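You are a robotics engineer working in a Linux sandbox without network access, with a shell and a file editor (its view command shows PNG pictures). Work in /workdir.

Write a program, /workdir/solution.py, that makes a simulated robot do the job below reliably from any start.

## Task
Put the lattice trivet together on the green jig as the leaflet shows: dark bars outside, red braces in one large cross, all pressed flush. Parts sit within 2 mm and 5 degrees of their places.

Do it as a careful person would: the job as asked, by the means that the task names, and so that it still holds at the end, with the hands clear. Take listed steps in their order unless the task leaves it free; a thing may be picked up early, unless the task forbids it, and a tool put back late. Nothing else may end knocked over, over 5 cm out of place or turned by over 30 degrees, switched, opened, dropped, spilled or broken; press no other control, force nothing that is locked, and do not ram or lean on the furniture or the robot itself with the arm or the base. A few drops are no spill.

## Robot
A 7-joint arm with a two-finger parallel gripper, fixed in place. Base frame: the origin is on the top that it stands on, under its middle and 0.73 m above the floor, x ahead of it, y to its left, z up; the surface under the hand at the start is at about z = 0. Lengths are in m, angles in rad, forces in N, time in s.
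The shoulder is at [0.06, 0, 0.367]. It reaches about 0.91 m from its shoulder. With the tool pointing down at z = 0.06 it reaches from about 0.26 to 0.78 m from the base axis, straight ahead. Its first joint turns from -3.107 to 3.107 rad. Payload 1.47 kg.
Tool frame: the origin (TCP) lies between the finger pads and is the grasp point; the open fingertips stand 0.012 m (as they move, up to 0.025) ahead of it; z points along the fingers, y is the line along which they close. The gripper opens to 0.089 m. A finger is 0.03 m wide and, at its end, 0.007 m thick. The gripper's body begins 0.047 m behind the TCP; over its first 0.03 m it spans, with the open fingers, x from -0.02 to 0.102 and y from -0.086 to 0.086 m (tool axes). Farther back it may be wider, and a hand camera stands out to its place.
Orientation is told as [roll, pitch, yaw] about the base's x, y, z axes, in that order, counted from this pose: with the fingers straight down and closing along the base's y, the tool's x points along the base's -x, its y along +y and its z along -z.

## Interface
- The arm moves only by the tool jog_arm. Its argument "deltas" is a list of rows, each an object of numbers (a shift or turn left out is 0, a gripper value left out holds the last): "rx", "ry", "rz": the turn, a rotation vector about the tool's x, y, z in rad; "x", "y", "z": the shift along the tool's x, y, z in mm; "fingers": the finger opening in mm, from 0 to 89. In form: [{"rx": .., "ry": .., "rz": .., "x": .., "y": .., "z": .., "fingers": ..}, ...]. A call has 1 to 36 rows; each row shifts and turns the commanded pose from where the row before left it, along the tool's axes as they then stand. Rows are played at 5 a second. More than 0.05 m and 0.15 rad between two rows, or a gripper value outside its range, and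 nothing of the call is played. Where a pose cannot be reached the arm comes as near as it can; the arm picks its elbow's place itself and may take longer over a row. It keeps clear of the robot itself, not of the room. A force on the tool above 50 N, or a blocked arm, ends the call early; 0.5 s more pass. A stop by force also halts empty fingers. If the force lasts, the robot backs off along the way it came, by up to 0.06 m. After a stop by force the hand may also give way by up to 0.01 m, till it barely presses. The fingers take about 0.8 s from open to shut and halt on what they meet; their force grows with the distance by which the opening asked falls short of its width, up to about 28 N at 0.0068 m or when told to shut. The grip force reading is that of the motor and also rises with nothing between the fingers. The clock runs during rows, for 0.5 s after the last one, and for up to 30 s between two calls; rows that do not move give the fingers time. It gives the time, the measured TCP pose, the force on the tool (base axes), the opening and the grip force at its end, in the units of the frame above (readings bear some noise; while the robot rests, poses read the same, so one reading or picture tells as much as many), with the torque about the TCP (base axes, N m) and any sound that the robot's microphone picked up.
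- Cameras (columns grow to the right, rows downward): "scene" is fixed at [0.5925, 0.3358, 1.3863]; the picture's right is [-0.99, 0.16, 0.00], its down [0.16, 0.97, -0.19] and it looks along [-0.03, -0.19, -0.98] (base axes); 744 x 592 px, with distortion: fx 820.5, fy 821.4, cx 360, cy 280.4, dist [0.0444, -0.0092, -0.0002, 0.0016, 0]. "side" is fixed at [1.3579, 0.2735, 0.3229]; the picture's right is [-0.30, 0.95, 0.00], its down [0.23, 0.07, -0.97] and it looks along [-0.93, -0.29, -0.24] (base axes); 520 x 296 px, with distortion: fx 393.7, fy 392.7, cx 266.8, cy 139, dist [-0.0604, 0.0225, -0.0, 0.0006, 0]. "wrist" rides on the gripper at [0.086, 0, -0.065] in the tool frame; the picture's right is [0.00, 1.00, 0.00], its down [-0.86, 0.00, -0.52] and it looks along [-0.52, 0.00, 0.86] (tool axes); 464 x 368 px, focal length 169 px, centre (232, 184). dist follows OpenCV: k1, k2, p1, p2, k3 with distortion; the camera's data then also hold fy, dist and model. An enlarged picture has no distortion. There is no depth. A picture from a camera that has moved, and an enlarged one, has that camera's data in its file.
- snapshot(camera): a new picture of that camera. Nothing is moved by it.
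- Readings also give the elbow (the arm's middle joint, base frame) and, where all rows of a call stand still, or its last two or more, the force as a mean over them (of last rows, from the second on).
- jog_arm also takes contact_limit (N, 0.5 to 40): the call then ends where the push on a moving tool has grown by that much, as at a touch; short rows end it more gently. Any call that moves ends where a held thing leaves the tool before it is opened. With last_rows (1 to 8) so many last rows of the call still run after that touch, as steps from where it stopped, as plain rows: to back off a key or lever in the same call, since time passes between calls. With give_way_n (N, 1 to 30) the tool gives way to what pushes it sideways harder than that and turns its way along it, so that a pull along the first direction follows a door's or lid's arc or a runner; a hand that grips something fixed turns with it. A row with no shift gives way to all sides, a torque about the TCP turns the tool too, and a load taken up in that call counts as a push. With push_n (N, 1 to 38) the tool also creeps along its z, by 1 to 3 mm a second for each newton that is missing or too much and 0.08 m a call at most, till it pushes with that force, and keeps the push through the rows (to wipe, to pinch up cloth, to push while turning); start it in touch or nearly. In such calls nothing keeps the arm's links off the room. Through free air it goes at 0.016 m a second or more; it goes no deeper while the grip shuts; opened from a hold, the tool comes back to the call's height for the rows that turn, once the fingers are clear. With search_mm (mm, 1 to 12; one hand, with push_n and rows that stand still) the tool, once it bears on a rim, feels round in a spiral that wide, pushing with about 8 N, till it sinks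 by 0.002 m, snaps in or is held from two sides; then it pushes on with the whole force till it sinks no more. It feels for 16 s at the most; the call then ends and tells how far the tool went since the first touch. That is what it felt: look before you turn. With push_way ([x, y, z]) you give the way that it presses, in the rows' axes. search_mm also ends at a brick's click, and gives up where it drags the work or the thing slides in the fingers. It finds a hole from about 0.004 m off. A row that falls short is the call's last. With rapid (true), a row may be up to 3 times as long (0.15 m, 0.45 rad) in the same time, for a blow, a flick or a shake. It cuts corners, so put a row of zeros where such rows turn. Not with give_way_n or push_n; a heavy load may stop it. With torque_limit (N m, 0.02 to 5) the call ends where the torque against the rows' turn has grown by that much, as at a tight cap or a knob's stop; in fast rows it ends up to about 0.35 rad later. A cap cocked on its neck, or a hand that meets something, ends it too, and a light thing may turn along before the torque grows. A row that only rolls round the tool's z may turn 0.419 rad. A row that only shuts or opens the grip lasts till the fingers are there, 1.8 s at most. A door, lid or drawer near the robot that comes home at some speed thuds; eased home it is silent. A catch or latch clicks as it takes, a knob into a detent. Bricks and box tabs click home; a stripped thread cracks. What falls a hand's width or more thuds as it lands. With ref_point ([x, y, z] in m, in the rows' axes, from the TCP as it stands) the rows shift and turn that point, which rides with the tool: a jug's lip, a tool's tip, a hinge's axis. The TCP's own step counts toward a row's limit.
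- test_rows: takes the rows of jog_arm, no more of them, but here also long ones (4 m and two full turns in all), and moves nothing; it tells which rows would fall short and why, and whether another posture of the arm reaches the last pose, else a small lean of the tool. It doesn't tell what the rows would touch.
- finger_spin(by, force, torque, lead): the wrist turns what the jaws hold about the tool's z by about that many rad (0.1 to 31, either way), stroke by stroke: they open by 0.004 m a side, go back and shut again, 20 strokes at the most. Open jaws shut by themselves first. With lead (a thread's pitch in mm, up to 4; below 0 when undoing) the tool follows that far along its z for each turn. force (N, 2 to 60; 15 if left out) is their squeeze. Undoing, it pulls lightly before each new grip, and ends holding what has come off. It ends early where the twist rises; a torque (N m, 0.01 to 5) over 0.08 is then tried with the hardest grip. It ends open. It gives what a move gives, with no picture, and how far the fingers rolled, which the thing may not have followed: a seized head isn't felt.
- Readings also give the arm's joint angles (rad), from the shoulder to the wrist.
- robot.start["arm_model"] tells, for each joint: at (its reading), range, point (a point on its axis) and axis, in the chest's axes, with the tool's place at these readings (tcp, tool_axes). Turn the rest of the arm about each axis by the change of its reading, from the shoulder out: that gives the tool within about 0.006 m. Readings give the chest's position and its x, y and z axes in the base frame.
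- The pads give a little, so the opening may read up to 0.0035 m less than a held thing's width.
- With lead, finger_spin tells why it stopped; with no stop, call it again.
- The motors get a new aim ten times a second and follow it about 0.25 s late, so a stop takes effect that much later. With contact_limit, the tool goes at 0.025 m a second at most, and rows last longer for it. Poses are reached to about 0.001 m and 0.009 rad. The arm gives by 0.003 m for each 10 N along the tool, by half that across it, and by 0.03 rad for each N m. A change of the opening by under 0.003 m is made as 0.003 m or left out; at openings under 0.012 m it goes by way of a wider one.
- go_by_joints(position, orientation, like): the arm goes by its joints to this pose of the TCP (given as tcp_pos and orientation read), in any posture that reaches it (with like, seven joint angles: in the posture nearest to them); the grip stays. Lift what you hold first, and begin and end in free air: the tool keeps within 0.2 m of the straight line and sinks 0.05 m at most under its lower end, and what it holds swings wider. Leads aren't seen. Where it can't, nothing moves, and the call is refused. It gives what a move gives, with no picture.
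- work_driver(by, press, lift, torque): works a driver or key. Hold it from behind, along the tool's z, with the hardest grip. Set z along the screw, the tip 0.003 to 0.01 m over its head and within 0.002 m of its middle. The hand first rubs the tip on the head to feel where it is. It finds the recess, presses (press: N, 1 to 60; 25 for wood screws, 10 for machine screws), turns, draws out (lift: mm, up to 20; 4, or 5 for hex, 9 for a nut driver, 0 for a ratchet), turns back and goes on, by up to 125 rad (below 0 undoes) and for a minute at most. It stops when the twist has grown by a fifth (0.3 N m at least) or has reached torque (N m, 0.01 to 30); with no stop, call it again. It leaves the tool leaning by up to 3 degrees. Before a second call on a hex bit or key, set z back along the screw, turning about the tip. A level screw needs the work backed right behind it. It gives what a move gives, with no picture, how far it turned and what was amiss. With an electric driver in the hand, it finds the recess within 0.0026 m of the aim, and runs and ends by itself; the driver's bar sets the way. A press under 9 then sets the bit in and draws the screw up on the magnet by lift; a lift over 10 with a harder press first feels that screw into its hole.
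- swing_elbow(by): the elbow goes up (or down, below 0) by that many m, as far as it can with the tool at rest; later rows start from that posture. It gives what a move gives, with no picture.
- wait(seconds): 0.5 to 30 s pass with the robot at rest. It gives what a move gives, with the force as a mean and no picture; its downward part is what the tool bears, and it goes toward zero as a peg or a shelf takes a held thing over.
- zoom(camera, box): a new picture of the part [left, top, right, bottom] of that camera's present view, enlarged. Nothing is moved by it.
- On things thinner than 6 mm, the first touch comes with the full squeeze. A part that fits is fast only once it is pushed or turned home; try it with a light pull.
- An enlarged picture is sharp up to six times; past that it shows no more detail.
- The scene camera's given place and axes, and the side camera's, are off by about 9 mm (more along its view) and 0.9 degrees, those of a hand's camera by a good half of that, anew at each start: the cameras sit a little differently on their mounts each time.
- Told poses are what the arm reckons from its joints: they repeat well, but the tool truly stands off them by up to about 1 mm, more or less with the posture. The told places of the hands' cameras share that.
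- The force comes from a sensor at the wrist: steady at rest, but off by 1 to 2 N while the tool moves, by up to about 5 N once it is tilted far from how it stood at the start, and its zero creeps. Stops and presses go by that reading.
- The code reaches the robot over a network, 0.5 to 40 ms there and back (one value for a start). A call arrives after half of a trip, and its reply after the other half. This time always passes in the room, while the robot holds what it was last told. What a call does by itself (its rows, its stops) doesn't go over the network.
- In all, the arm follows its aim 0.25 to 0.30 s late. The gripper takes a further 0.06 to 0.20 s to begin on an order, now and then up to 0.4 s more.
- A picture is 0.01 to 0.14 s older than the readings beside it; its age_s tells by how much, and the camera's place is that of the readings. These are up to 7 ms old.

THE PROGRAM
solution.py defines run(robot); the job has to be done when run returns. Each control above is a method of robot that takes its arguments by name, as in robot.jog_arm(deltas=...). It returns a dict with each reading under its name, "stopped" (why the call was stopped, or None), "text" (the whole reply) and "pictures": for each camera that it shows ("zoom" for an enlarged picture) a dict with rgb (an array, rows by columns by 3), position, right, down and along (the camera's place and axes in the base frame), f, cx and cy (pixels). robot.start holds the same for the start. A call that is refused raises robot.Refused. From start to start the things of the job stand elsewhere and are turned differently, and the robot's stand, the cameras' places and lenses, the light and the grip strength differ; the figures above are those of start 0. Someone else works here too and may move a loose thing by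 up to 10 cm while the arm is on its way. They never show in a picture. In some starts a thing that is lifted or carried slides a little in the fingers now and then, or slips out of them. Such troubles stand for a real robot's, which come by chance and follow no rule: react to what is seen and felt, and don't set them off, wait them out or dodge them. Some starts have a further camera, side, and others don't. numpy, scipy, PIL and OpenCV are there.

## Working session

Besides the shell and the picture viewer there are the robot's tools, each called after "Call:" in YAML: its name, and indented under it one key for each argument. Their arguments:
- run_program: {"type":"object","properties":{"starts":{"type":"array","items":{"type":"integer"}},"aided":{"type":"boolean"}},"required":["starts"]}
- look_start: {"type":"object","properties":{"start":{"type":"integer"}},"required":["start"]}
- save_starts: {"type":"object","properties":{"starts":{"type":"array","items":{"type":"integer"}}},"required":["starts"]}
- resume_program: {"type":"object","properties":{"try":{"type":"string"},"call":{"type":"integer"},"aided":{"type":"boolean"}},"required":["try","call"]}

Start 0 reads:
time_s: 0.0
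tcp_pos: [0.5054, -0.1726, 0.2653]
orientation: [0.0, 0.0, 0.0]
wrist_force: [0.0, 0.0, 0.0]
moment: [0.0, 0.0, 0.0]
width: 0.0888
grasp_force: 0.0
joint angles: [-0.077, 0.099, -0.3, 2.114, 0.037, 0.934, 2.744]
elbow: [0.1381, -0.0221, 0.654]
chest position: [-0.0001, 0.0001, 0.3669]
chest axes: [[1.0, 0.0, 0.0], [0.0, 1.0, 0.0], [0.0, 0.0, 1.0]]
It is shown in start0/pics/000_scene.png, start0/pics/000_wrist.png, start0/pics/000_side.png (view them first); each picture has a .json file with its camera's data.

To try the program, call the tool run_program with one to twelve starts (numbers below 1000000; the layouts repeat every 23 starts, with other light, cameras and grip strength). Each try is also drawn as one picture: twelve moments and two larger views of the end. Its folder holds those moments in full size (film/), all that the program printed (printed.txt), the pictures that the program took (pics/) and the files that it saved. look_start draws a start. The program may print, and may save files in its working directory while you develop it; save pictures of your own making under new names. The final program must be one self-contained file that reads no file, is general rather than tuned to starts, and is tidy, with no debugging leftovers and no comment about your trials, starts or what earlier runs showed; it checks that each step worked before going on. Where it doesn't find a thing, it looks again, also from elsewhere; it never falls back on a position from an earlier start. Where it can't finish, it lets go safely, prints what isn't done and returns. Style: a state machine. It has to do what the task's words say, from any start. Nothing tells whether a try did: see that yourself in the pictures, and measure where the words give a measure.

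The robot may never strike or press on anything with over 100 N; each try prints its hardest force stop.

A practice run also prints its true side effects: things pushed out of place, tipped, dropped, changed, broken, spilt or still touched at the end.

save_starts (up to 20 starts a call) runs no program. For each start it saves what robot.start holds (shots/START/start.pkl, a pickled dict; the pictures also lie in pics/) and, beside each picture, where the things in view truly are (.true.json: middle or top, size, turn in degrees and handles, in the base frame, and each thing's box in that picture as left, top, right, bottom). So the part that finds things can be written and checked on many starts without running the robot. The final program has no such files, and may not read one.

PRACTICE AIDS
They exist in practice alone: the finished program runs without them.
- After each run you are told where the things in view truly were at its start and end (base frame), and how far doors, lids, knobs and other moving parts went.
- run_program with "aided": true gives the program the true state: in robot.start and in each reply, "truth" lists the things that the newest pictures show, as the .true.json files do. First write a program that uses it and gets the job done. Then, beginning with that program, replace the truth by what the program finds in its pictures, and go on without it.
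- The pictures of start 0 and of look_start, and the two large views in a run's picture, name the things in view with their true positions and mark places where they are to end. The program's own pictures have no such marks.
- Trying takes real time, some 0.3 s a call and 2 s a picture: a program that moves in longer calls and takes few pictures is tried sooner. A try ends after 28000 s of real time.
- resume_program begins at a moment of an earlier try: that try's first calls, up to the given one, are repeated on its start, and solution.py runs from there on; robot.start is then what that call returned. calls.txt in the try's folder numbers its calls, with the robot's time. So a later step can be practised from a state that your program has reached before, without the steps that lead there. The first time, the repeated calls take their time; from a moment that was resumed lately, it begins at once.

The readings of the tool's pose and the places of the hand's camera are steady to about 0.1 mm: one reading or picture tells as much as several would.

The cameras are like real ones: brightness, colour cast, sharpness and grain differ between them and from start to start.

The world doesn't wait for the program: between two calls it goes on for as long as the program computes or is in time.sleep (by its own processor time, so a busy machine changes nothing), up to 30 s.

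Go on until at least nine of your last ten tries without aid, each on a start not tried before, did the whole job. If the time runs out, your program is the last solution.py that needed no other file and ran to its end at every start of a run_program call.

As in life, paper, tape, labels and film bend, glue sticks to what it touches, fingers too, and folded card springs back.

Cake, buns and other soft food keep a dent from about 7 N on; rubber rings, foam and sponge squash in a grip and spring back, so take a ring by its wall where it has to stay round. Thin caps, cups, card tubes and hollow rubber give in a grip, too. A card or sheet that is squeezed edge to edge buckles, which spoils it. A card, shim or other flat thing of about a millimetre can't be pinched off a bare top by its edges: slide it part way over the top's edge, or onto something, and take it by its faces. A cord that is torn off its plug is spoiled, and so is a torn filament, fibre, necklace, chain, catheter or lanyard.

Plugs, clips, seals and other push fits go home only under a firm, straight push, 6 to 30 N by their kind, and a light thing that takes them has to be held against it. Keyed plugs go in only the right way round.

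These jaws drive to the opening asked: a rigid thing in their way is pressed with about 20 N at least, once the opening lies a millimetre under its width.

```bash
cd /workdir; ls -laR . | head -50; for f in start0/pics/*.json; do echo $f; cat $f; echo; done
```

```text
.:
total 16
drwxr-xr-x  4 agent agent 4096 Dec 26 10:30 .
drwxr-xr-x 22 root  root  4096 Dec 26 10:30 ..
drwxr-xr-x  2 agent agent 4096 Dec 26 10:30 pics
drwxr-xr-x  3 agent agent 4096 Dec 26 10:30 start0

./pics:
total 8
drwxr-xr-x 2 agent agent 4096 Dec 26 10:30 .
drwxr-xr-x 4 agent agent 4096 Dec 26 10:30 ..

./start0:
total 12
drwxr-xr-x 3 agent agent 4096 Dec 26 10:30 .
drwxr-xr-x 4 agent agent 4096 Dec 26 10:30 ..
drwxr-xr-x 2 agent agent 4096 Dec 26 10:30 pics

./start0/pics:
total 952
drwxr-xr-x 2 agent agent   4096 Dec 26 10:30 .
drwxr-xr-x 3 agent agent   4096 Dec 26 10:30 ..
-rw-r--r-- 1 agent agent    276 Jan  1  1970 000_scene.json
-rw-r--r-- 1 agent agent 490889 Jan  1  1970 000_scene.png
-rw-r--r-- 1 agent agent    274 Jan  1  1970 000_side.json
-rw-r--r-- 1 agent agent 208522 Jan  1  1970 000_side.png
-rw-r--r-- 1 agent agent    193 Jan  1  1970 000_wrist.json
-rw-r--r-- 1 agent agent 252198 Jan  1  1970 000_wrist.png
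start0/pics/000_scene.json
{"position": [0.5925, 0.3358, 1.3863], "right": [-0.9864, 0.1645, 0.0], "down": [0.1613, 0.9676, -0.1944], "along": [-0.032, -0.1918, -0.9809], "f": 820.5, "cx": 360.0, "cy": 280.4, "fy": 821.4, "dist": [0.0444, -0.0092, -0.0002, 0.0016, 0], "model": "radial", "age_s": 0.101}
start0/pics/000_side.json
{"position": [1.3579, 0.2735, 0.3229], "right": [-0.2986, 0.9544, 0.0], "down": [0.2304, 0.0721, -0.9704], "along": [-0.9261, -0.2898, -0.2414], "f": 393.7, "cx": 266.8, "cy": 139.0, "fy": 392.7, "dist": [-0.0604, 0.0225, -0.0, 0.0006, 0], "model": "radial", "age_s": 0.083}
start0/pics/000_wrist.json
{"position": [0.4189, -0.1716, 0.33], "right": [-0.0003, 1.0, 0.001], "down": [0.8554, -0.0002, 0.5179], "along": [0.5179, 0.001, -0.8554], "f": 169.4, "cx": 232.0, "cy": 184.0, "age_s": 0.028}
```

View /workdir/start0/pics/000_scene.png

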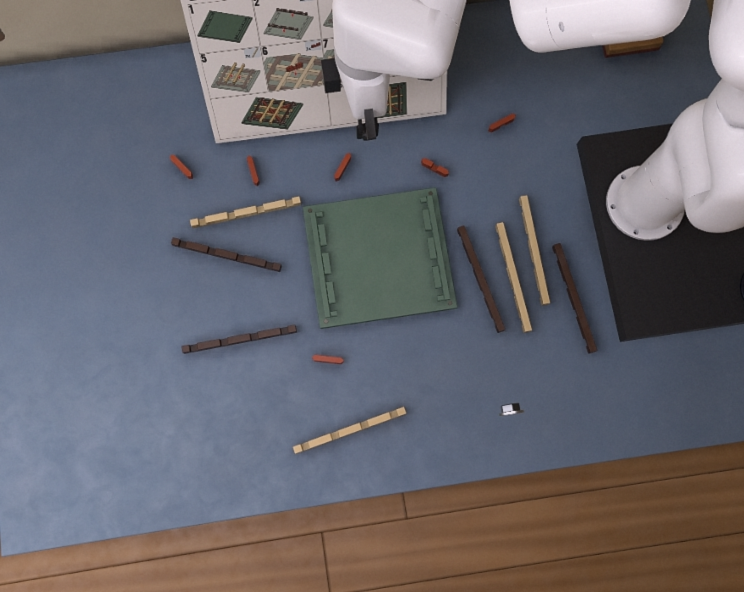

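View /workdir/start0/pics/000_wrist.png

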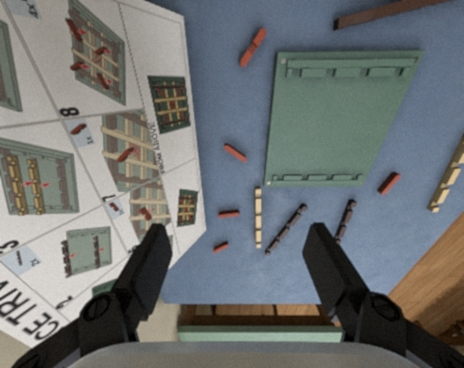

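View /workdir/start0/pics/000_side.png

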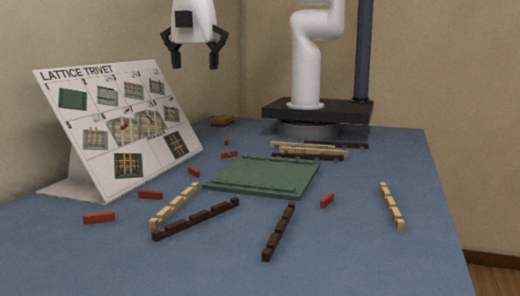

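Call:
save_starts:
  starts: [0,1,2,3,4,5,6,7,8,9,10,11]

```text
shots/0: start.pkl, 
shots/1: start.pkl, 
shots/2: start.pkl, 
shots/3: start.pkl, 
shots/4: start.pkl, 
shots/5: start.pkl, 
shots/6: start.pkl, 
shots/7: start.pkl, 
shots/8: start.pkl, 
shots/9: start.pkl, 
shots/10: start.pkl, 
shots/11: start.pkl, 
```

Call:
look_start:
  start: 0

```text
time_s: 0.0
tcp_pos: [0.5054, -0.1726, 0.2653]
orientation: [0.0, 0.0, 0.0]
wrist_force: [0.0, 0.0, 0.0]
moment: [0.0, 0.0, 0.0]
width: 0.0888
grasp_force: 0.0
joint angles: [-0.077, 0.099, -0.3, 2.114, 0.037, 0.934, 2.744]
elbow: [0.1381, -0.0221, 0.654]
chest position: [-0.0001, 0.0001, 0.3669]
chest axes: [[1.0, 0.0, 0.0], [0.0, 1.0, 0.0], [0.0, 0.0, 1.0]]
pictures: runs/002_start0/pics/000_scene.png, runs/002_start0/pics/000_wrist.png, runs/002_start0/pics/000_side.png
```

```bash
cd /workdir; ls -R shots/0 runs; cat shots/0/pics/*scene*.true.json | python3 -m json.tool --compact; python3 -c "
import pickle
d=pickle.load(open('shots/0/start.pkl','rb'))
for k,v in d.items():
    if k!='pictures': print(k,v)
for k,v in d['pictures'].items():
    print(k,{a:(b if a!='rgb' else b.shape) for a,b in v.items()})
"; nproc; python3 -V; python3 -c "import cv2, scipy, numpy; print(cv2.__version__, scipy.__version__, numpy.__version__)"; pip list 2>/dev/null
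```

```text
runs:
002_start0

runs/002_start0:
pics

runs/002_start0/pics:
000_scene.json
000_scene.png
000_side.json
000_side.png
000_wrist.json
000_wrist.png

shots/0:
pics
start.pkl

shots/0/pics:
000_scene.json
000_scene.png
000_side.json
000_side.png
000_wrist.json
000_wrist.png
stopped None
text time_s: 0.0
tcp_pos: [0.5054, -0.1726, 0.2653]
orientation: [0.0, 0.0, 0.0]
wrist_force: [0.0, 0.0, 0.0]
moment: [0.0, 0.0, 0.0]
width: 0.0888
grasp_force: 0.0
joint angles: [-0.077, 0.099, -0.3, 2.114, 0.037, 0.934, 2.744]
elbow: [0.1381, -0.0221, 0.654]
chest position: [-0.0001, 0.0001, 0.3669]
chest axes: [[1.0, 0.0, 0.0], [0.0, 1.0, 0.0], [0.0, 0.0, 1.0]]
time_s 0.0
tcp_pos [0.5054, -0.1726, 0.2653]
orientation [0.0, 0.0, 0.0]
wrist_force [0.0, 0.0, 0.0]
moment [0.0, 0.0, 0.0]
width 0.0888
grasp_force 0.0
joint angles [-0.077, 0.099, -0.3, 2.114, 0.037, 0.934, 2.744]
elbow [0.1381, -0.0221, 0.654]
chest position [-0.0001, 0.0001, 0.3669]
chest axes [[1.0, 0.0, 0.0], [0.0, 1.0, 0.0], [0.0, 0.0, 1.0]]
arm_model {'at': [-0.07662, 0.09966, -0.3002, 2.11307, 0.03752, 0.93305, 2.74313], 'range': [[-3.05433, 3.05433], [-2.02458, 2.05949], [-3.05433, 3.05433], [-0.05236, 3.15905], [-3.05433, 3.05433], [-1.65806, 3.10669], [-3.05433, 3.05433]], 'point': [[0.06, 0.0, 0.0], [0.06, 0.0, 0.0], [0.089, -0.0022, 0.2916], [0.1376, -0.0215, 0.2866], [0.4351, -0.1432, 0.1451], [0.4351, -0.1432, 0.1451], [0.5052, -0.1726, 0.0481]], 'axis': [[0.0, 0.0, 1.0], [0.0765, 0.9971, 0.0], [0.0991, -0.0076, 0.995], [0.3665, 0.9299, -0.0294], [0.7412, -0.3109, -0.5949], [0.3873, 0.9219, 0.0007], [0.0008, 0.0004, -1.0]], 'slides': [False, False, False, False, False, False, False], 'tcp': [0.5053, -0.1726, -0.1017], 'tool_axes': [[-1.0, -0.0008, -0.0008], [-0.0008, 1.0, 0.0004], [0.0008, 0.0004, -1.0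]]}
scene {'position': array([0.5925, 0.3358, 1.3863]), 'right': array([-0.9864,  0.1645,  0.    ]), 'down': array([ 0.1613,  0.9676, -0.1944]), 'along': array([-0.032 , -0.1918, -0.9809]), 'f': 820.5, 'cx': 360.0, 'cy': 280.4, 'fy': 821.4, 'dist': array([ 0.0444, -0.0092, -0.0002,  0.0016,  0.    ]), 'model': 'radial', 'age_s': 0.101, 'rgb': (592, 744, 3)}
wrist {'position': array([ 0.4189, -0.1716,  0.33  ]), 'right': array([-3.e-04,  1.e+00,  1.e-03]), 'down': array([ 8.554e-01, -2.000e-04,  5.179e-01]), 'along': array([ 0.5179,  0.001 , -0.8554]), 'f': 169.4, 'cx': 232.0, 'cy': 184.0, 'age_s': 0.028, 'rgb': (368, 464, 3)}
side {'position': array([1.3579, 0.2735, 0.3229]), 'right': array([-0.2986,  0.9544,  0.    ]), 'down': array([ 0.2304,  0.0721, -0.9704]), 'along': array([-0.9261, -0.2898, -0.2414]), 'f': 393.7, 'cx': 266.8, 'cy': 139.0, 'fy': 392.7, 'dist': array([-0.0604,  0.0225, -0.    ,  0.0006,  0.    ]), 'model': 'radial', 'age_s': 0.083, 'rgb': (296, 520, 3)}
2
Python 3.13.15
4.12.0 1.16.1 2.3.5cat: 'shots/0/pics/*scene*.true.json': No such file or directory
Expecting value: line 1 column 1 (char 0)
```

View /workdir/runs/002_start0/pics/000_scene.png

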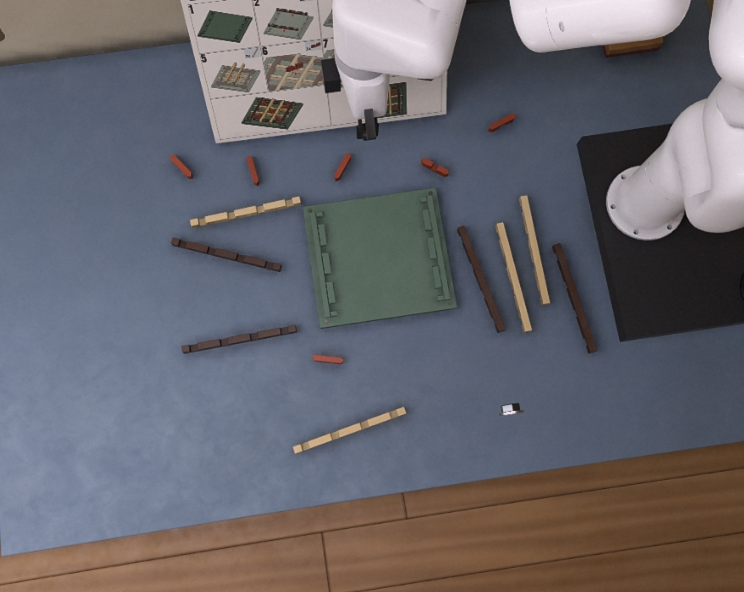

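```bash
cd /workdir; find shots -type f | head -30; cat > solution.py <<'E'
import numpy as np
def run(robot):
    print(robot.start.keys())
    print(robot.start.get('truth'))
    for cam,box in [('side',[20,50,220,210]),('side',[40,55,130,130]),('side',[100,55,190,130]),('side',[60,110,150,185]),('side',[120,100,210,175]),
                    ('scene',[290,175,470,340]),('scene',[180,0,330,140]),('scene',[160,140,310,280]),('scene',[450,180,610,360]),('scene',[400,100,530,200]),('scene',[480,385,540,435]),
                    ('wrist',[0,0,200,160]),('wrist',[0,120,200,280]),('wrist',[260,40,430,200])]:
        r=robot.zoom(camera=cam,box=box)
        print(r['text'])
        print({k:{a:(b if a!='rgb' else b.shape) for a,b in v.items()} for k,v in r['pictures'].items()})
    print(r.keys())
E
```

```text
shots/3/start.pkl
shots/3/pics/000_scene.png
shots/3/pics/000_wrist.json
shots/3/pics/000_scene.json
shots/3/pics/000_wrist.png
shots/3/pics/000_side.json
shots/3/pics/000_side.png
shots/8/start.pkl
shots/8/pics/000_scene.png
shots/8/pics/000_wrist.json
shots/8/pics/000_scene.json
shots/8/pics/000_wrist.png
shots/8/pics/000_side.json
shots/8/pics/000_side.png
shots/5/start.pkl
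shots/5/pics/000_scene.png
shots/5/pics/000_wrist.json
shots/5/pics/000_scene.json
shots/5/pics/000_wrist.png
shots/5/pics/000_side.json
shots/5/pics/000_side.png
shots/9/start.pkl
shots/9/pics/000_scene.png
shots/9/pics/000_wrist.json
shots/9/pics/000_scene.json
shots/9/pics/000_wrist.png
shots/9/pics/000_side.json
shots/9/pics/000_side.png
shots/2/start.pkl
shots/2/pics/000_scene.png
```

Call:
run_program:
  starts: [0]
  aided: true

```text
start 0: the program ran to its end; ended at 1 s after 14 calls; force stops 0; side effects: none; picture: runs/003_start0/film.png
truly, at the start (base frame, m): 
truly, at the end (base frame, m): 
676, -0.1944]), 'along': array([-0.032 , -0.1918, -0.9809]), 'f': 3487.3, 'cx': 817.3, 'cy': 1184.4, 'age_s': 0.068, 'rgb': (590, 744, 3)}}
4.22 times; it has an f, cx and cy of its own
{'zoom': {'position': array([0.5925, 0.3358, 1.3863]), 'right': array([-0.9864,  0.1645,  0.    ]), 'down': array([ 0.1613,  0.9676, -0.1944]), 'along': array([-0.032 , -0.1918, -0.9809]), 'f': 3466.2, 'cx': 899.2, 'cy': 591.7, 'age_s': 0.042, 'rgb': (590, 744, 3)}}
3.29 times; it has an f, cx and cy of its own
{'zoom': {'position': array([0.5925, 0.3358, 1.3863]), 'right': array([-0.9864,  0.1645,  0.    ]), 'down': array([ 0.1613,  0.9676, -0.1944]), 'along': array([-0.032 , -0.1918, -0.9809]), 'f': 2697.0, 'cx': -184.3, 'cy': 328.9, 'age_s': 0.092, 'rgb': (590, 744, 3)}}
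5.74 times; it has an f, cx and cy of its own
{'zoom': {'position': array([0.5925, 0.3358, 1.3863]), 'right': array([-0.9864,  0.1645,  0.    ]), 'down': array([ 0.1613,  0.9676, -0.1944]), 'along': array([-0.032 , -0.1918, -0.9809]), 'f': 4712.1, 'cx': -228.9, 'cy': 1041.1, 'age_s': 0.075, 'rgb': (590, 744, 3)}}
11.83 times; it has an f, cx and cy of its own
{'zoom': {'position': array([0.5925, 0.3358, 1.3863]), 'right': array([-0.9864,  0.1645,  0.    ]), 'down': array([ 0.1613,  0.9676, -0.1944]), 'along': array([-0.032 , -0.1918, -0.9809]), 'f': 9706.6, 'cx': -1395.8, 'cy': -1232.2, 'age_s': 0.049, 'rgb': (590, 744, 3)}}
2.30 times; it has an f, cx and cy of its own
{'zoom': {'position': array([ 0.4189, -0.1716,  0.33  ]), 'right': array([-1.e-04,  1.e+00,  9.e-04]), 'down': array([ 8.553e-01, -4.000e-04,  5.180e-01]), 'along': array([ 5.180e-01,  8.000e-04, -8.553e-01]), 'f': 389.5, 'cx': 533.6, 'cy': 423.2, 'age_s': 0.049, 'rgb': (368, 464, 3)}}
2.30 times; it has an f, cx and cy of its own
{'zoom': {'position': array([ 0.4189, -0.1716,  0.33  ]), 'right': array([-1.e-04,  1.e+00,  1.e-03]), 'down': array([ 8.554e-01, -3.000e-04,  5.180e-01]), 'along': array([ 5.180e-01,  8.000e-04, -8.554e-01]), 'f': 389.5, 'cx': 533.6, 'cy': 147.2, 'age_s': 0.055, 'rgb': (368, 464, 3)}}
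2.30 times; it has an f, cx and cy of its own
{'zoom': {'position': array([ 0.4189, -0.1716,  0.33  ]), 'right': array([-2.e-04,  1.e+00,  1.e-03]), 'down': array([ 8.554e-01, -3.000e-04,  5.180e-01]), 'along': array([ 5.180e-01,  8.000e-04, -8.554e-01]), 'f': 389.5, 'cx': -27.9, 'cy': 331.2, 'age_s': 0.052, 'rgb': (368, 464, 3)}}
dict_keys(['stopped', 'text', '2.30 times; it has an f, cx and cy of its own', 'truth', 'pictures'])
```

```bash
cd /workdir; ls -R runs/003_start0; head -c 1500 runs/003_start0/printed.txt; cat runs/003_start0/calls.txt
```

```text
runs/003_start0:
calls.txt
film
film.png
pics
printed.txt
solution.py

runs/003_start0/film:
00_0s.png
01_0s.png
02_0s.png
03_0s.png
04_0s.png
05_0s.png
06_1s.png
07_1s.png
08_1s.png
09_1s.png
10_1s.png
11_1s.png

runs/003_start0/pics:
000_scene.json
000_scene.png
000_side.json
000_side.png
000_wrist.json
000_wrist.png
001_zoom.json
001_zoom.png
002_zoom.json
002_zoom.png
003_zoom.json
003_zoom.png
004_zoom.json
004_zoom.png
005_zoom.json
005_zoom.png
006_zoom.json
006_zoom.png
007_zoom.json
007_zoom.png
008_zoom.json
008_zoom.png
009_zoom.json
009_zoom.png
010_zoom.json
010_zoom.png
011_zoom.json
011_zoom.png
012_zoom.json
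012_zoom.png
013_zoom.json
013_zoom.png
014_zoom.json
014_zoom.png
dict_keys(['stopped', 'text', 'time_s', 'tcp_pos', 'orientation', 'wrist_force', 'moment', 'width', 'grasp_force', 'joint angles', 'elbow', 'chest position', 'chest axes', 'truth', 'pictures', 'arm_model'])
[]
1.80 times; it has an f, cx and cy of its own
{'zoom': {'position': array([1.3579, 0.2735, 0.3229]), 'right': array([-0.2986,  0.9544,  0.    ]), 'down': array([ 0.2304,  0.0721, -0.9704]), 'along': array([-0.9261, -0.2898, -0.2414]), 'f': 707.5, 'cx': 516.8, 'cy': 164.2, 'age_s': 0.076, 'rgb': (295, 520, 3)}}
3.84 times; it has an f, cx and cy of its own
{'zoom': {'position': array([1.3579, 0.2735, 0.3229]), 'right': array([-0.2986,  0.9544,  0.    ]), 'down': array([ 0.2304,  0.0721, -0.9704]), 'along': array([-0.9261, -0.2898, -0.2414]), 'f': 1510.4, 'cx': 969.0, 'cy': 330.0, 'age_s': 0.05, 'rgb': (295, 520, 3)}}
3.87 times; it has an f, cx and cy of its own
{'zoom': {'position': array([1.3579, 0.2735, 0.3229]), 'right': array([-0.2986,  0.9544,  0.    ]), 'down': array([ 0.2304,  0.0721, -0.9704]), 'along': array([-0.9261, -0.2898, -0.2414]), 'f': 1524.5, 'cx': 736.4, 'cy': 330.3, 'age_s': 0.08, 'rgb': (295, 520, 3)}}
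3.86 times; it has an f, cx and cy of its own
{'zoom': {'position': array([1.3579, 0.2735, 0.3229]), 'right': array([-0.2986,  0.9544,  0.    ]), 'down': array([ 0.2304,  0.0721, -0.9704]), 'along': array([-0.9261, -0.2898, -0.2414]), 'f': 1521.0, 'cx': 893.2, 'cy': 114.1, 'age_s': 0.043, 'rgb': (295, 520, 3)}}
3.89 times; it has an f, cx and cy of its1 0.1 s zoom
2 0.1 s zoom
3 0.1 s zoom
4 0.2 s zoom
5 0.2 s zoom
6 0.2 s zoom
7 0.3 s zoom
8 0.3 s zoom
9 0.4 s zoom
10 0.4 s zoom
11 0.5 s zoom
12 0.5 s zoom
13 0.6 s zoom
14 0.6 s zoom
```

```bash
cd /workdir; cat > mont.py <<'E'
import sys,cv2,numpy as np
def mont(files,out,cols=2,scale=1.0):
    ims=[cv2.imread(f) if isinstance(f,str) else f for f in files]
    ims=[cv2.resize(i,None,fx=scale,fy=scale,interpolation=cv2.INTER_CUBIC if scale>1 else cv2.INTER_AREA) for i in ims]
    h=max(i.shape[0] for i in ims); w=max(i.shape[1] for i in ims)
    rows=(len(ims)+cols-1)//cols
    M=np.zeros((rows*h,cols*w,3),np.uint8)
    for k,i in enumerate(ims):
        M[(k//cols)*h:(k//cols)*h+i.shape[0],(k%cols)*w:(k%cols)*w+i.shape[1]]=i
    cv2.imwrite(out,M)
if __name__=='__main__':
    mont(sys.argv[4:],sys.argv[1],int(sys.argv[2]),float(sys.argv[3]))
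E
P=runs/003_start0/pics; python3 mont.py pics/a.png 2 1.5 $P/002_zoom.png $P/003_zoom.png $P/004_zoom.png $P/005_zoom.png;  python3 mont.py pics/b.png 2 1 $P/006_zoom.png $P/008_zoom.png $P/009_zoom.png $P/010_zoom.png
```

```text
(no output)
```

View /workdir/pics/a.png

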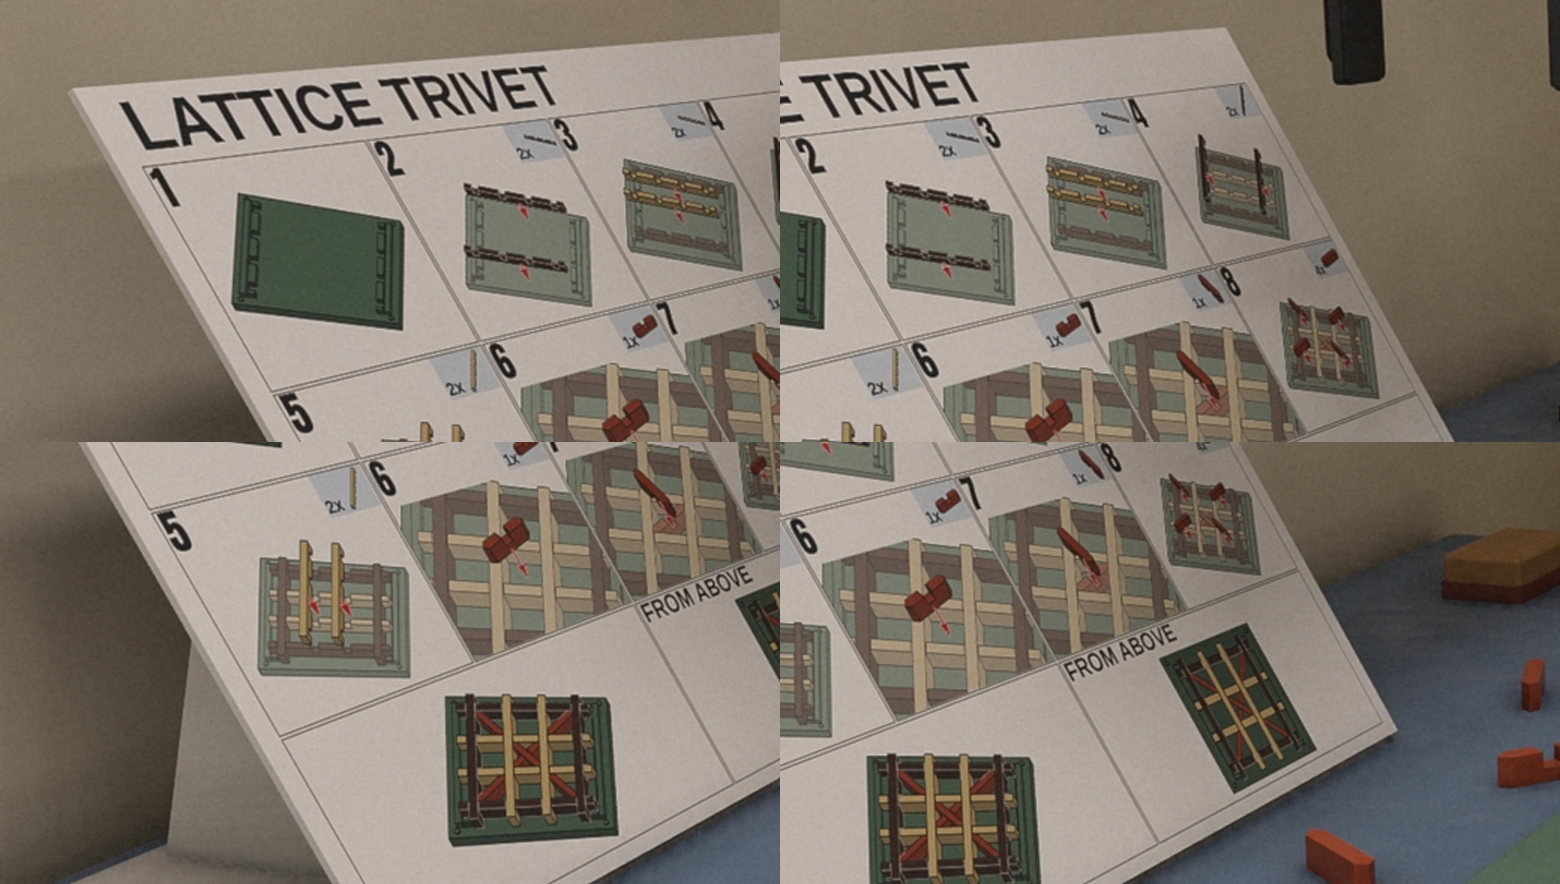

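View /workdir/pics/b.png

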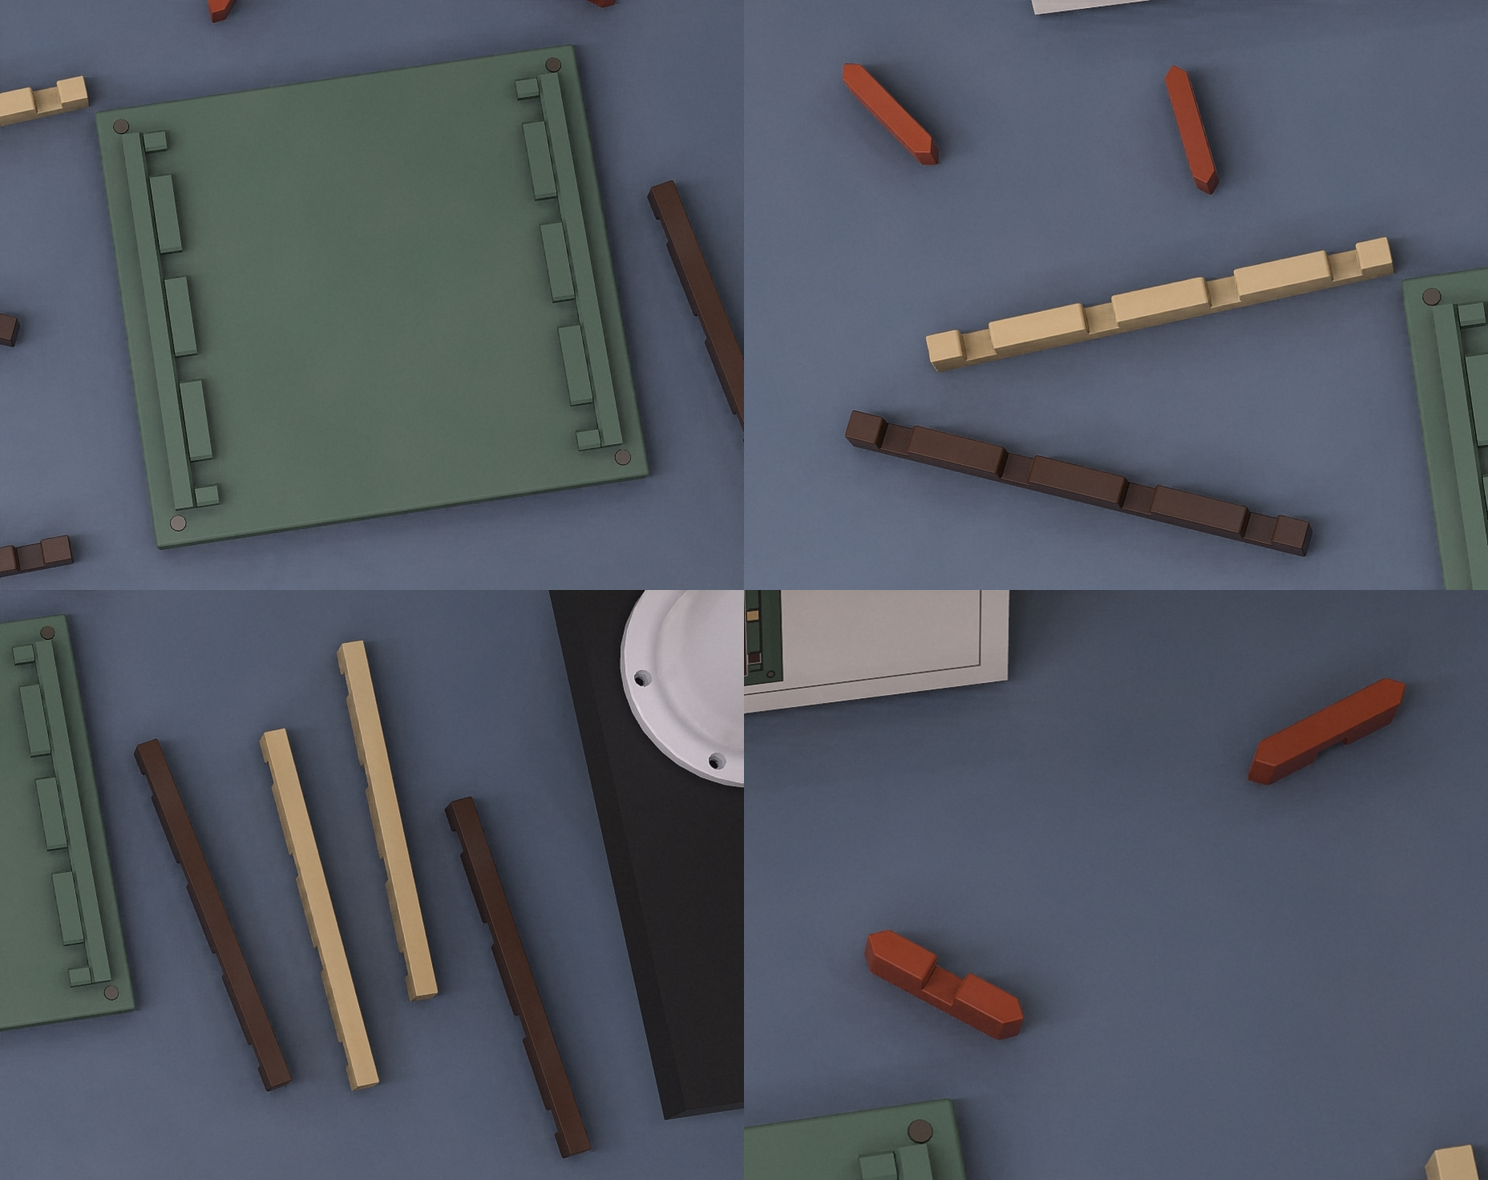

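```bash
cd /workdir; python3 mont.py pics/a.png 3 0.85 shots/{1,2,3,4,5,6}/pics/000_scene.png;  python3 mont.py pics/b.png 3 0.85 shots/{7,8,9,10,11}/pics/000_scene.png; python3 -c "
import pickle
for s in range(12):
    d=pickle.load(open(f'shots/{s}/start.pkl','rb'))
    print(s,d['tcp_pos'],d['orientation'],d['joint angles'],d['chest position'],d['width'])
    for k,v in d['pictures'].items():
        print('   ',k,v['position'],v['along'],v['f'],v['rgb'].shape, v.get('dist'))
"
```

```text
0 [0.5054, -0.1726, 0.2653] [0.0, 0.0, 0.0] [-0.077, 0.099, -0.3, 2.114, 0.037, 0.934, 2.744] [-0.0001, 0.0001, 0.3669] 0.0888
    scene [0.5925 0.3358 1.3863] [-0.032  -0.1918 -0.9809] 820.5 (592, 744, 3) [ 0.0444 -0.0092 -0.0002  0.0016  0.    ]
    wrist [ 0.4189 -0.1716  0.33  ] [ 0.5179  0.001  -0.8554] 169.4 (368, 464, 3) None
    side [1.3579 0.2735 0.3229] [-0.9261 -0.2898 -0.2414] 393.7 (296, 520, 3) [-0.0604  0.0225 -0.      0.0006  0.    ]
1 [0.1973, -0.4842, 0.3151] [0.0, 0.0, 0.0] [-1.239, 0.122, -0.058, 1.93, 0.007, 1.091, 1.841] [0.0, 0.0001, 0.367] 0.0889
    scene [0.3164 0.0057 1.0685] [ 0.0245 -0.2298 -0.9729] 685.2 (592, 744, 3) [ 0.0444 -0.0092 -0.0002  0.0016  0.    ]
    wrist [ 0.1108 -0.4853  0.3798] [ 5.165e-01  8.000e-04 -8.563e-01] 169.4 (368, 464, 3) None
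    side [1.4373 0.0875 0.6692] [-0.851  -0.2579 -0.4575] 393.7 (296, 520, 3) [-0.0604  0.0225 -0.      0.0006  0.    ]
2 [0.4624, 0.0213, 0.2769] [0.0, 0.0, -0.002] [1.405, -0.553, -1.237, 2.332, -0.593, 1.089, -2.618] [-0.0001, 0.0001, 0.367] 0.0888
    scene [ 0.5181 -0.4187  1.041 ] [-0.0593  0.2479 -0.967 ] 671.5 (592, 744, 3) [ 0.0444 -0.0092 -0.0002  0.0016  0.    ]
    wrist [0.3757 0.0203 0.342 ] [ 5.181e-01  3.000e-04 -8.553e-01] 169.4 (368, 464, 3) None
    side [ 0.6568 -1.0289  0.376 ] [-0.1418  0.9435 -0.2995] 393.7 (296, 520, 3) [-0.0604  0.0225 -0.      0.0006  0.    ]
3 [0.4534, -0.0937, 0.3026] [0.0, 0.0, 0.002] [-1.784, -0.948, 1.229, 2.243, 0.885, 1.421, 2.199] [-0.0001, 0.0, 0.3669] 0.0889
    scene [0.6189 0.388  1.0813] [-0.0752 -0.2385 -0.9682] 629.6 (592, 744, 3) [ 0.0444 -0.0092 -0.0002  0.0016  0.    ]
    wrist [ 0.3661 -0.0937  0.3677] [ 5.160e-01  7.000e-04 -8.566e-01] 169.4 (368, 464, 3) None
    side [1.7701 0.3498 0.4782] [-0.9419 -0.1771 -0.2853] 393.7 (296, 520, 3) [-0.0604  0.0225 -0.      0.0006  0.    ]
4 [0.2716, -0.3053, 0.3223] [0.0, 0.0, 0.0] [-1.075, -0.325, 0.103, 2.382, 0.037, 1.082, 2.145] [0.0001, 0.0, 0.3671] 0.0887
    scene [0.5642 0.2805 1.0729] [-0.0083 -0.1853 -0.9826] 650.8 (592, 744, 3) [ 0.0444 -0.0092 -0.0002  0.0016  0.    ]
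    wrist [ 0.1848 -0.3065  0.3872] [ 5.182e-01 -2.000e-04 -8.553e-01] 169.4 (368, 464, 3) None
    side [1.348  0.394  0.4914] [-0.8439 -0.3234 -0.428 ] 367.3 (296, 520, 3) [-0.0604  0.0225 -0.      0.0006  0.    ]
5 [0.1512, -0.338, 0.2504] [0.0, 0.0, 0.0] [-1.388, -0.298, 0.079, 2.581, 0.031, 0.859, 1.81] [-0.0001, 0.0, 0.3673] 0.0887
    scene [ 0.1104 -0.7042  1.0126] [ 0.1545  0.3597 -0.9202] 538.7 (592, 744, 3) [ 0.0444 -0.0092 -0.0002  0.0016  0.    ]
    wrist [ 0.0641 -0.337   0.3151] [ 0.5173  0.0026 -0.8557] 169.4 (368, 464, 3) None
    side [-0.3061 -1.0136  0.5066] [ 0.5966  0.6642 -0.4505] 362.9 (296, 520, 3) [-0.0604  0.0225 -0.      0.0006  0.    ]
6 [0.4486, -0.1146, 0.3189] [0.0, 0.0, 0.001] [-1.831, -0.929, 1.199, 2.211, 0.852, 1.447, 2.161] [0.0001, -0.0001, 0.3671] 0.0888
    scene [ 0.4506 -0.4867  1.0965] [-0.0037  0.273  -0.962 ] 741.0 (592, 744, 3) [ 0.0444 -0.0092 -0.0002  0.0016  0.    ]
    wrist [ 0.3613 -0.1143  0.3836] [ 0.5179  0.0014 -0.8554] 169.4 (368, 464, 3) None
    side [ 0.5494 -1.0659  0.5682] [-0.1192  0.8634 -0.4902] 377.3 (296, 520, 3) [-0.0604  0.0225 -0.      0.0006  0.    ]
7 [0.3388, -0.2703, 0.3232] [-0.002, 0.002, 0.0] [-0.871, -0.265, 0.096, 2.327, 0.026, 1.079, 2.349] [0.0001, -0.0001, 0.3672] 0.0888
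    scene [0.621  0.0306 0.9875] [-0.2168 -0.2464 -0.9446] 575.0 (592, 744, 3) [ 0.0444 -0.0092 -0.0002  0.0016  0.    ]
    wrist [ 0.2535 -0.2695  0.3881] [ 5.149e-01 -3.000e-04 -8.572e-01] 169.4 (368, 464, 3) None
    side [-0.4594 -0.1207  0.3551] [ 0.9315 -0.2114 -0.296 ] 369.5 (296, 520, 3) [-0.0604  0.0225 -0.      0.0006  0.    ]
8 [0.3384, 0.1467, 0.3199] [0.0, 0.0, 0.0] [1.016, -0.599, -0.464, 2.545, -0.279, 1.159, -2.405] [0.0001, 0.0, 0.3671] 0.0889
    scene [0.7063 0.2508 1.0486] [-0.1019 -0.1938 -0.9757] 520.8 (592, 744, 3) [ 0.0444 -0.0092 -0.0002  0.0016  0.    ]
    wrist [0.2551 0.1457 0.3803] [ 5.165e-01  7.000e-04 -8.563e-01] 169.4 (368, 464, 3) None
    side [1.1373 0.645  0.5252] [-0.6037 -0.6579 -0.4503] 393.7 (296, 520, 3) [-0.0604  0.0225 -0.      0.0006  0.    ]
9 [0.4405, -0.1441, 0.2921] [0.0, 0.0, 0.002] [-0.846, -0.187, 0.466, 2.325, 0.099, 0.986, 2.698] [-0.0, 0.0001, 0.367] 0.089
    scene [ 0.6916 -0.265   1.0755] [-0.2517 -0.0163 -0.9677] 628.7 (592, 744, 3) [ 0.0444 -0.0092 -0.0002  0.0016  0.    ]
    wrist [ 0.3529 -0.1445  0.3569] [ 0.5172 -0.0016 -0.8559] 169.4 (368, 464, 3) None
    side [ 1.3594 -0.4354  0.3237] [-0.9632  0.1653 -0.2118] 393.7 (296, 520, 3) [-0.0604  0.0225 -0.      0.0006  0.    ]
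10 [0.3437, -0.2623, 0.251] [0.0, 0.0, 0.0] [-0.82, -0.173, 0.073, 2.461, 0.017, 0.853, 2.382] [-0.0001, 0.0001, 0.367] 0.0888
    scene [0.6765 0.055  1.0334] [-0.221  -0.2592 -0.9402] 624.2 (592, 744, 3) [ 0.0444 -0.0092 -0.0002  0.0016  0.    ]
    wrist [ 0.2574 -0.2636  0.3156] [ 5.165e-01  4.000e-04 -8.563e-01] 169.4 (368, 464, 3) None
    side [1.331  0.5815 0.5936] [-0.6711 -0.6465 -0.3628] 393.7 (296, 520, 3) [-0.0604  0.0225 -0.      0.0006  0.    ]
11 [0.3876, -0.2087, 0.2605] [0.0, 0.0, 0.0] [-0.913, -0.194, 0.339, 2.44, 0.082, 0.887, 2.51] [-0.0, 0.0, 0.367] 0.0887
    scene [0.7098 0.3641 1.0015] [-0.2232 -0.2188 -0.9499] 545.8 (592, 744, 3) [ 0.0444 -0.0092 -0.0002  0.0016  0.    ]
    wrist [ 0.3019 -0.2076  0.3252] [ 0.5153 -0.0011 -0.857 ] 169.4 (368, 464, 3) None
    side [-0.0856  0.6446  0.4549] [ 0.682  -0.5907 -0.4313] 342.3 (296, 520, 3) [-0.0604  0.0225 -0.      0.0006  0.    ]
```

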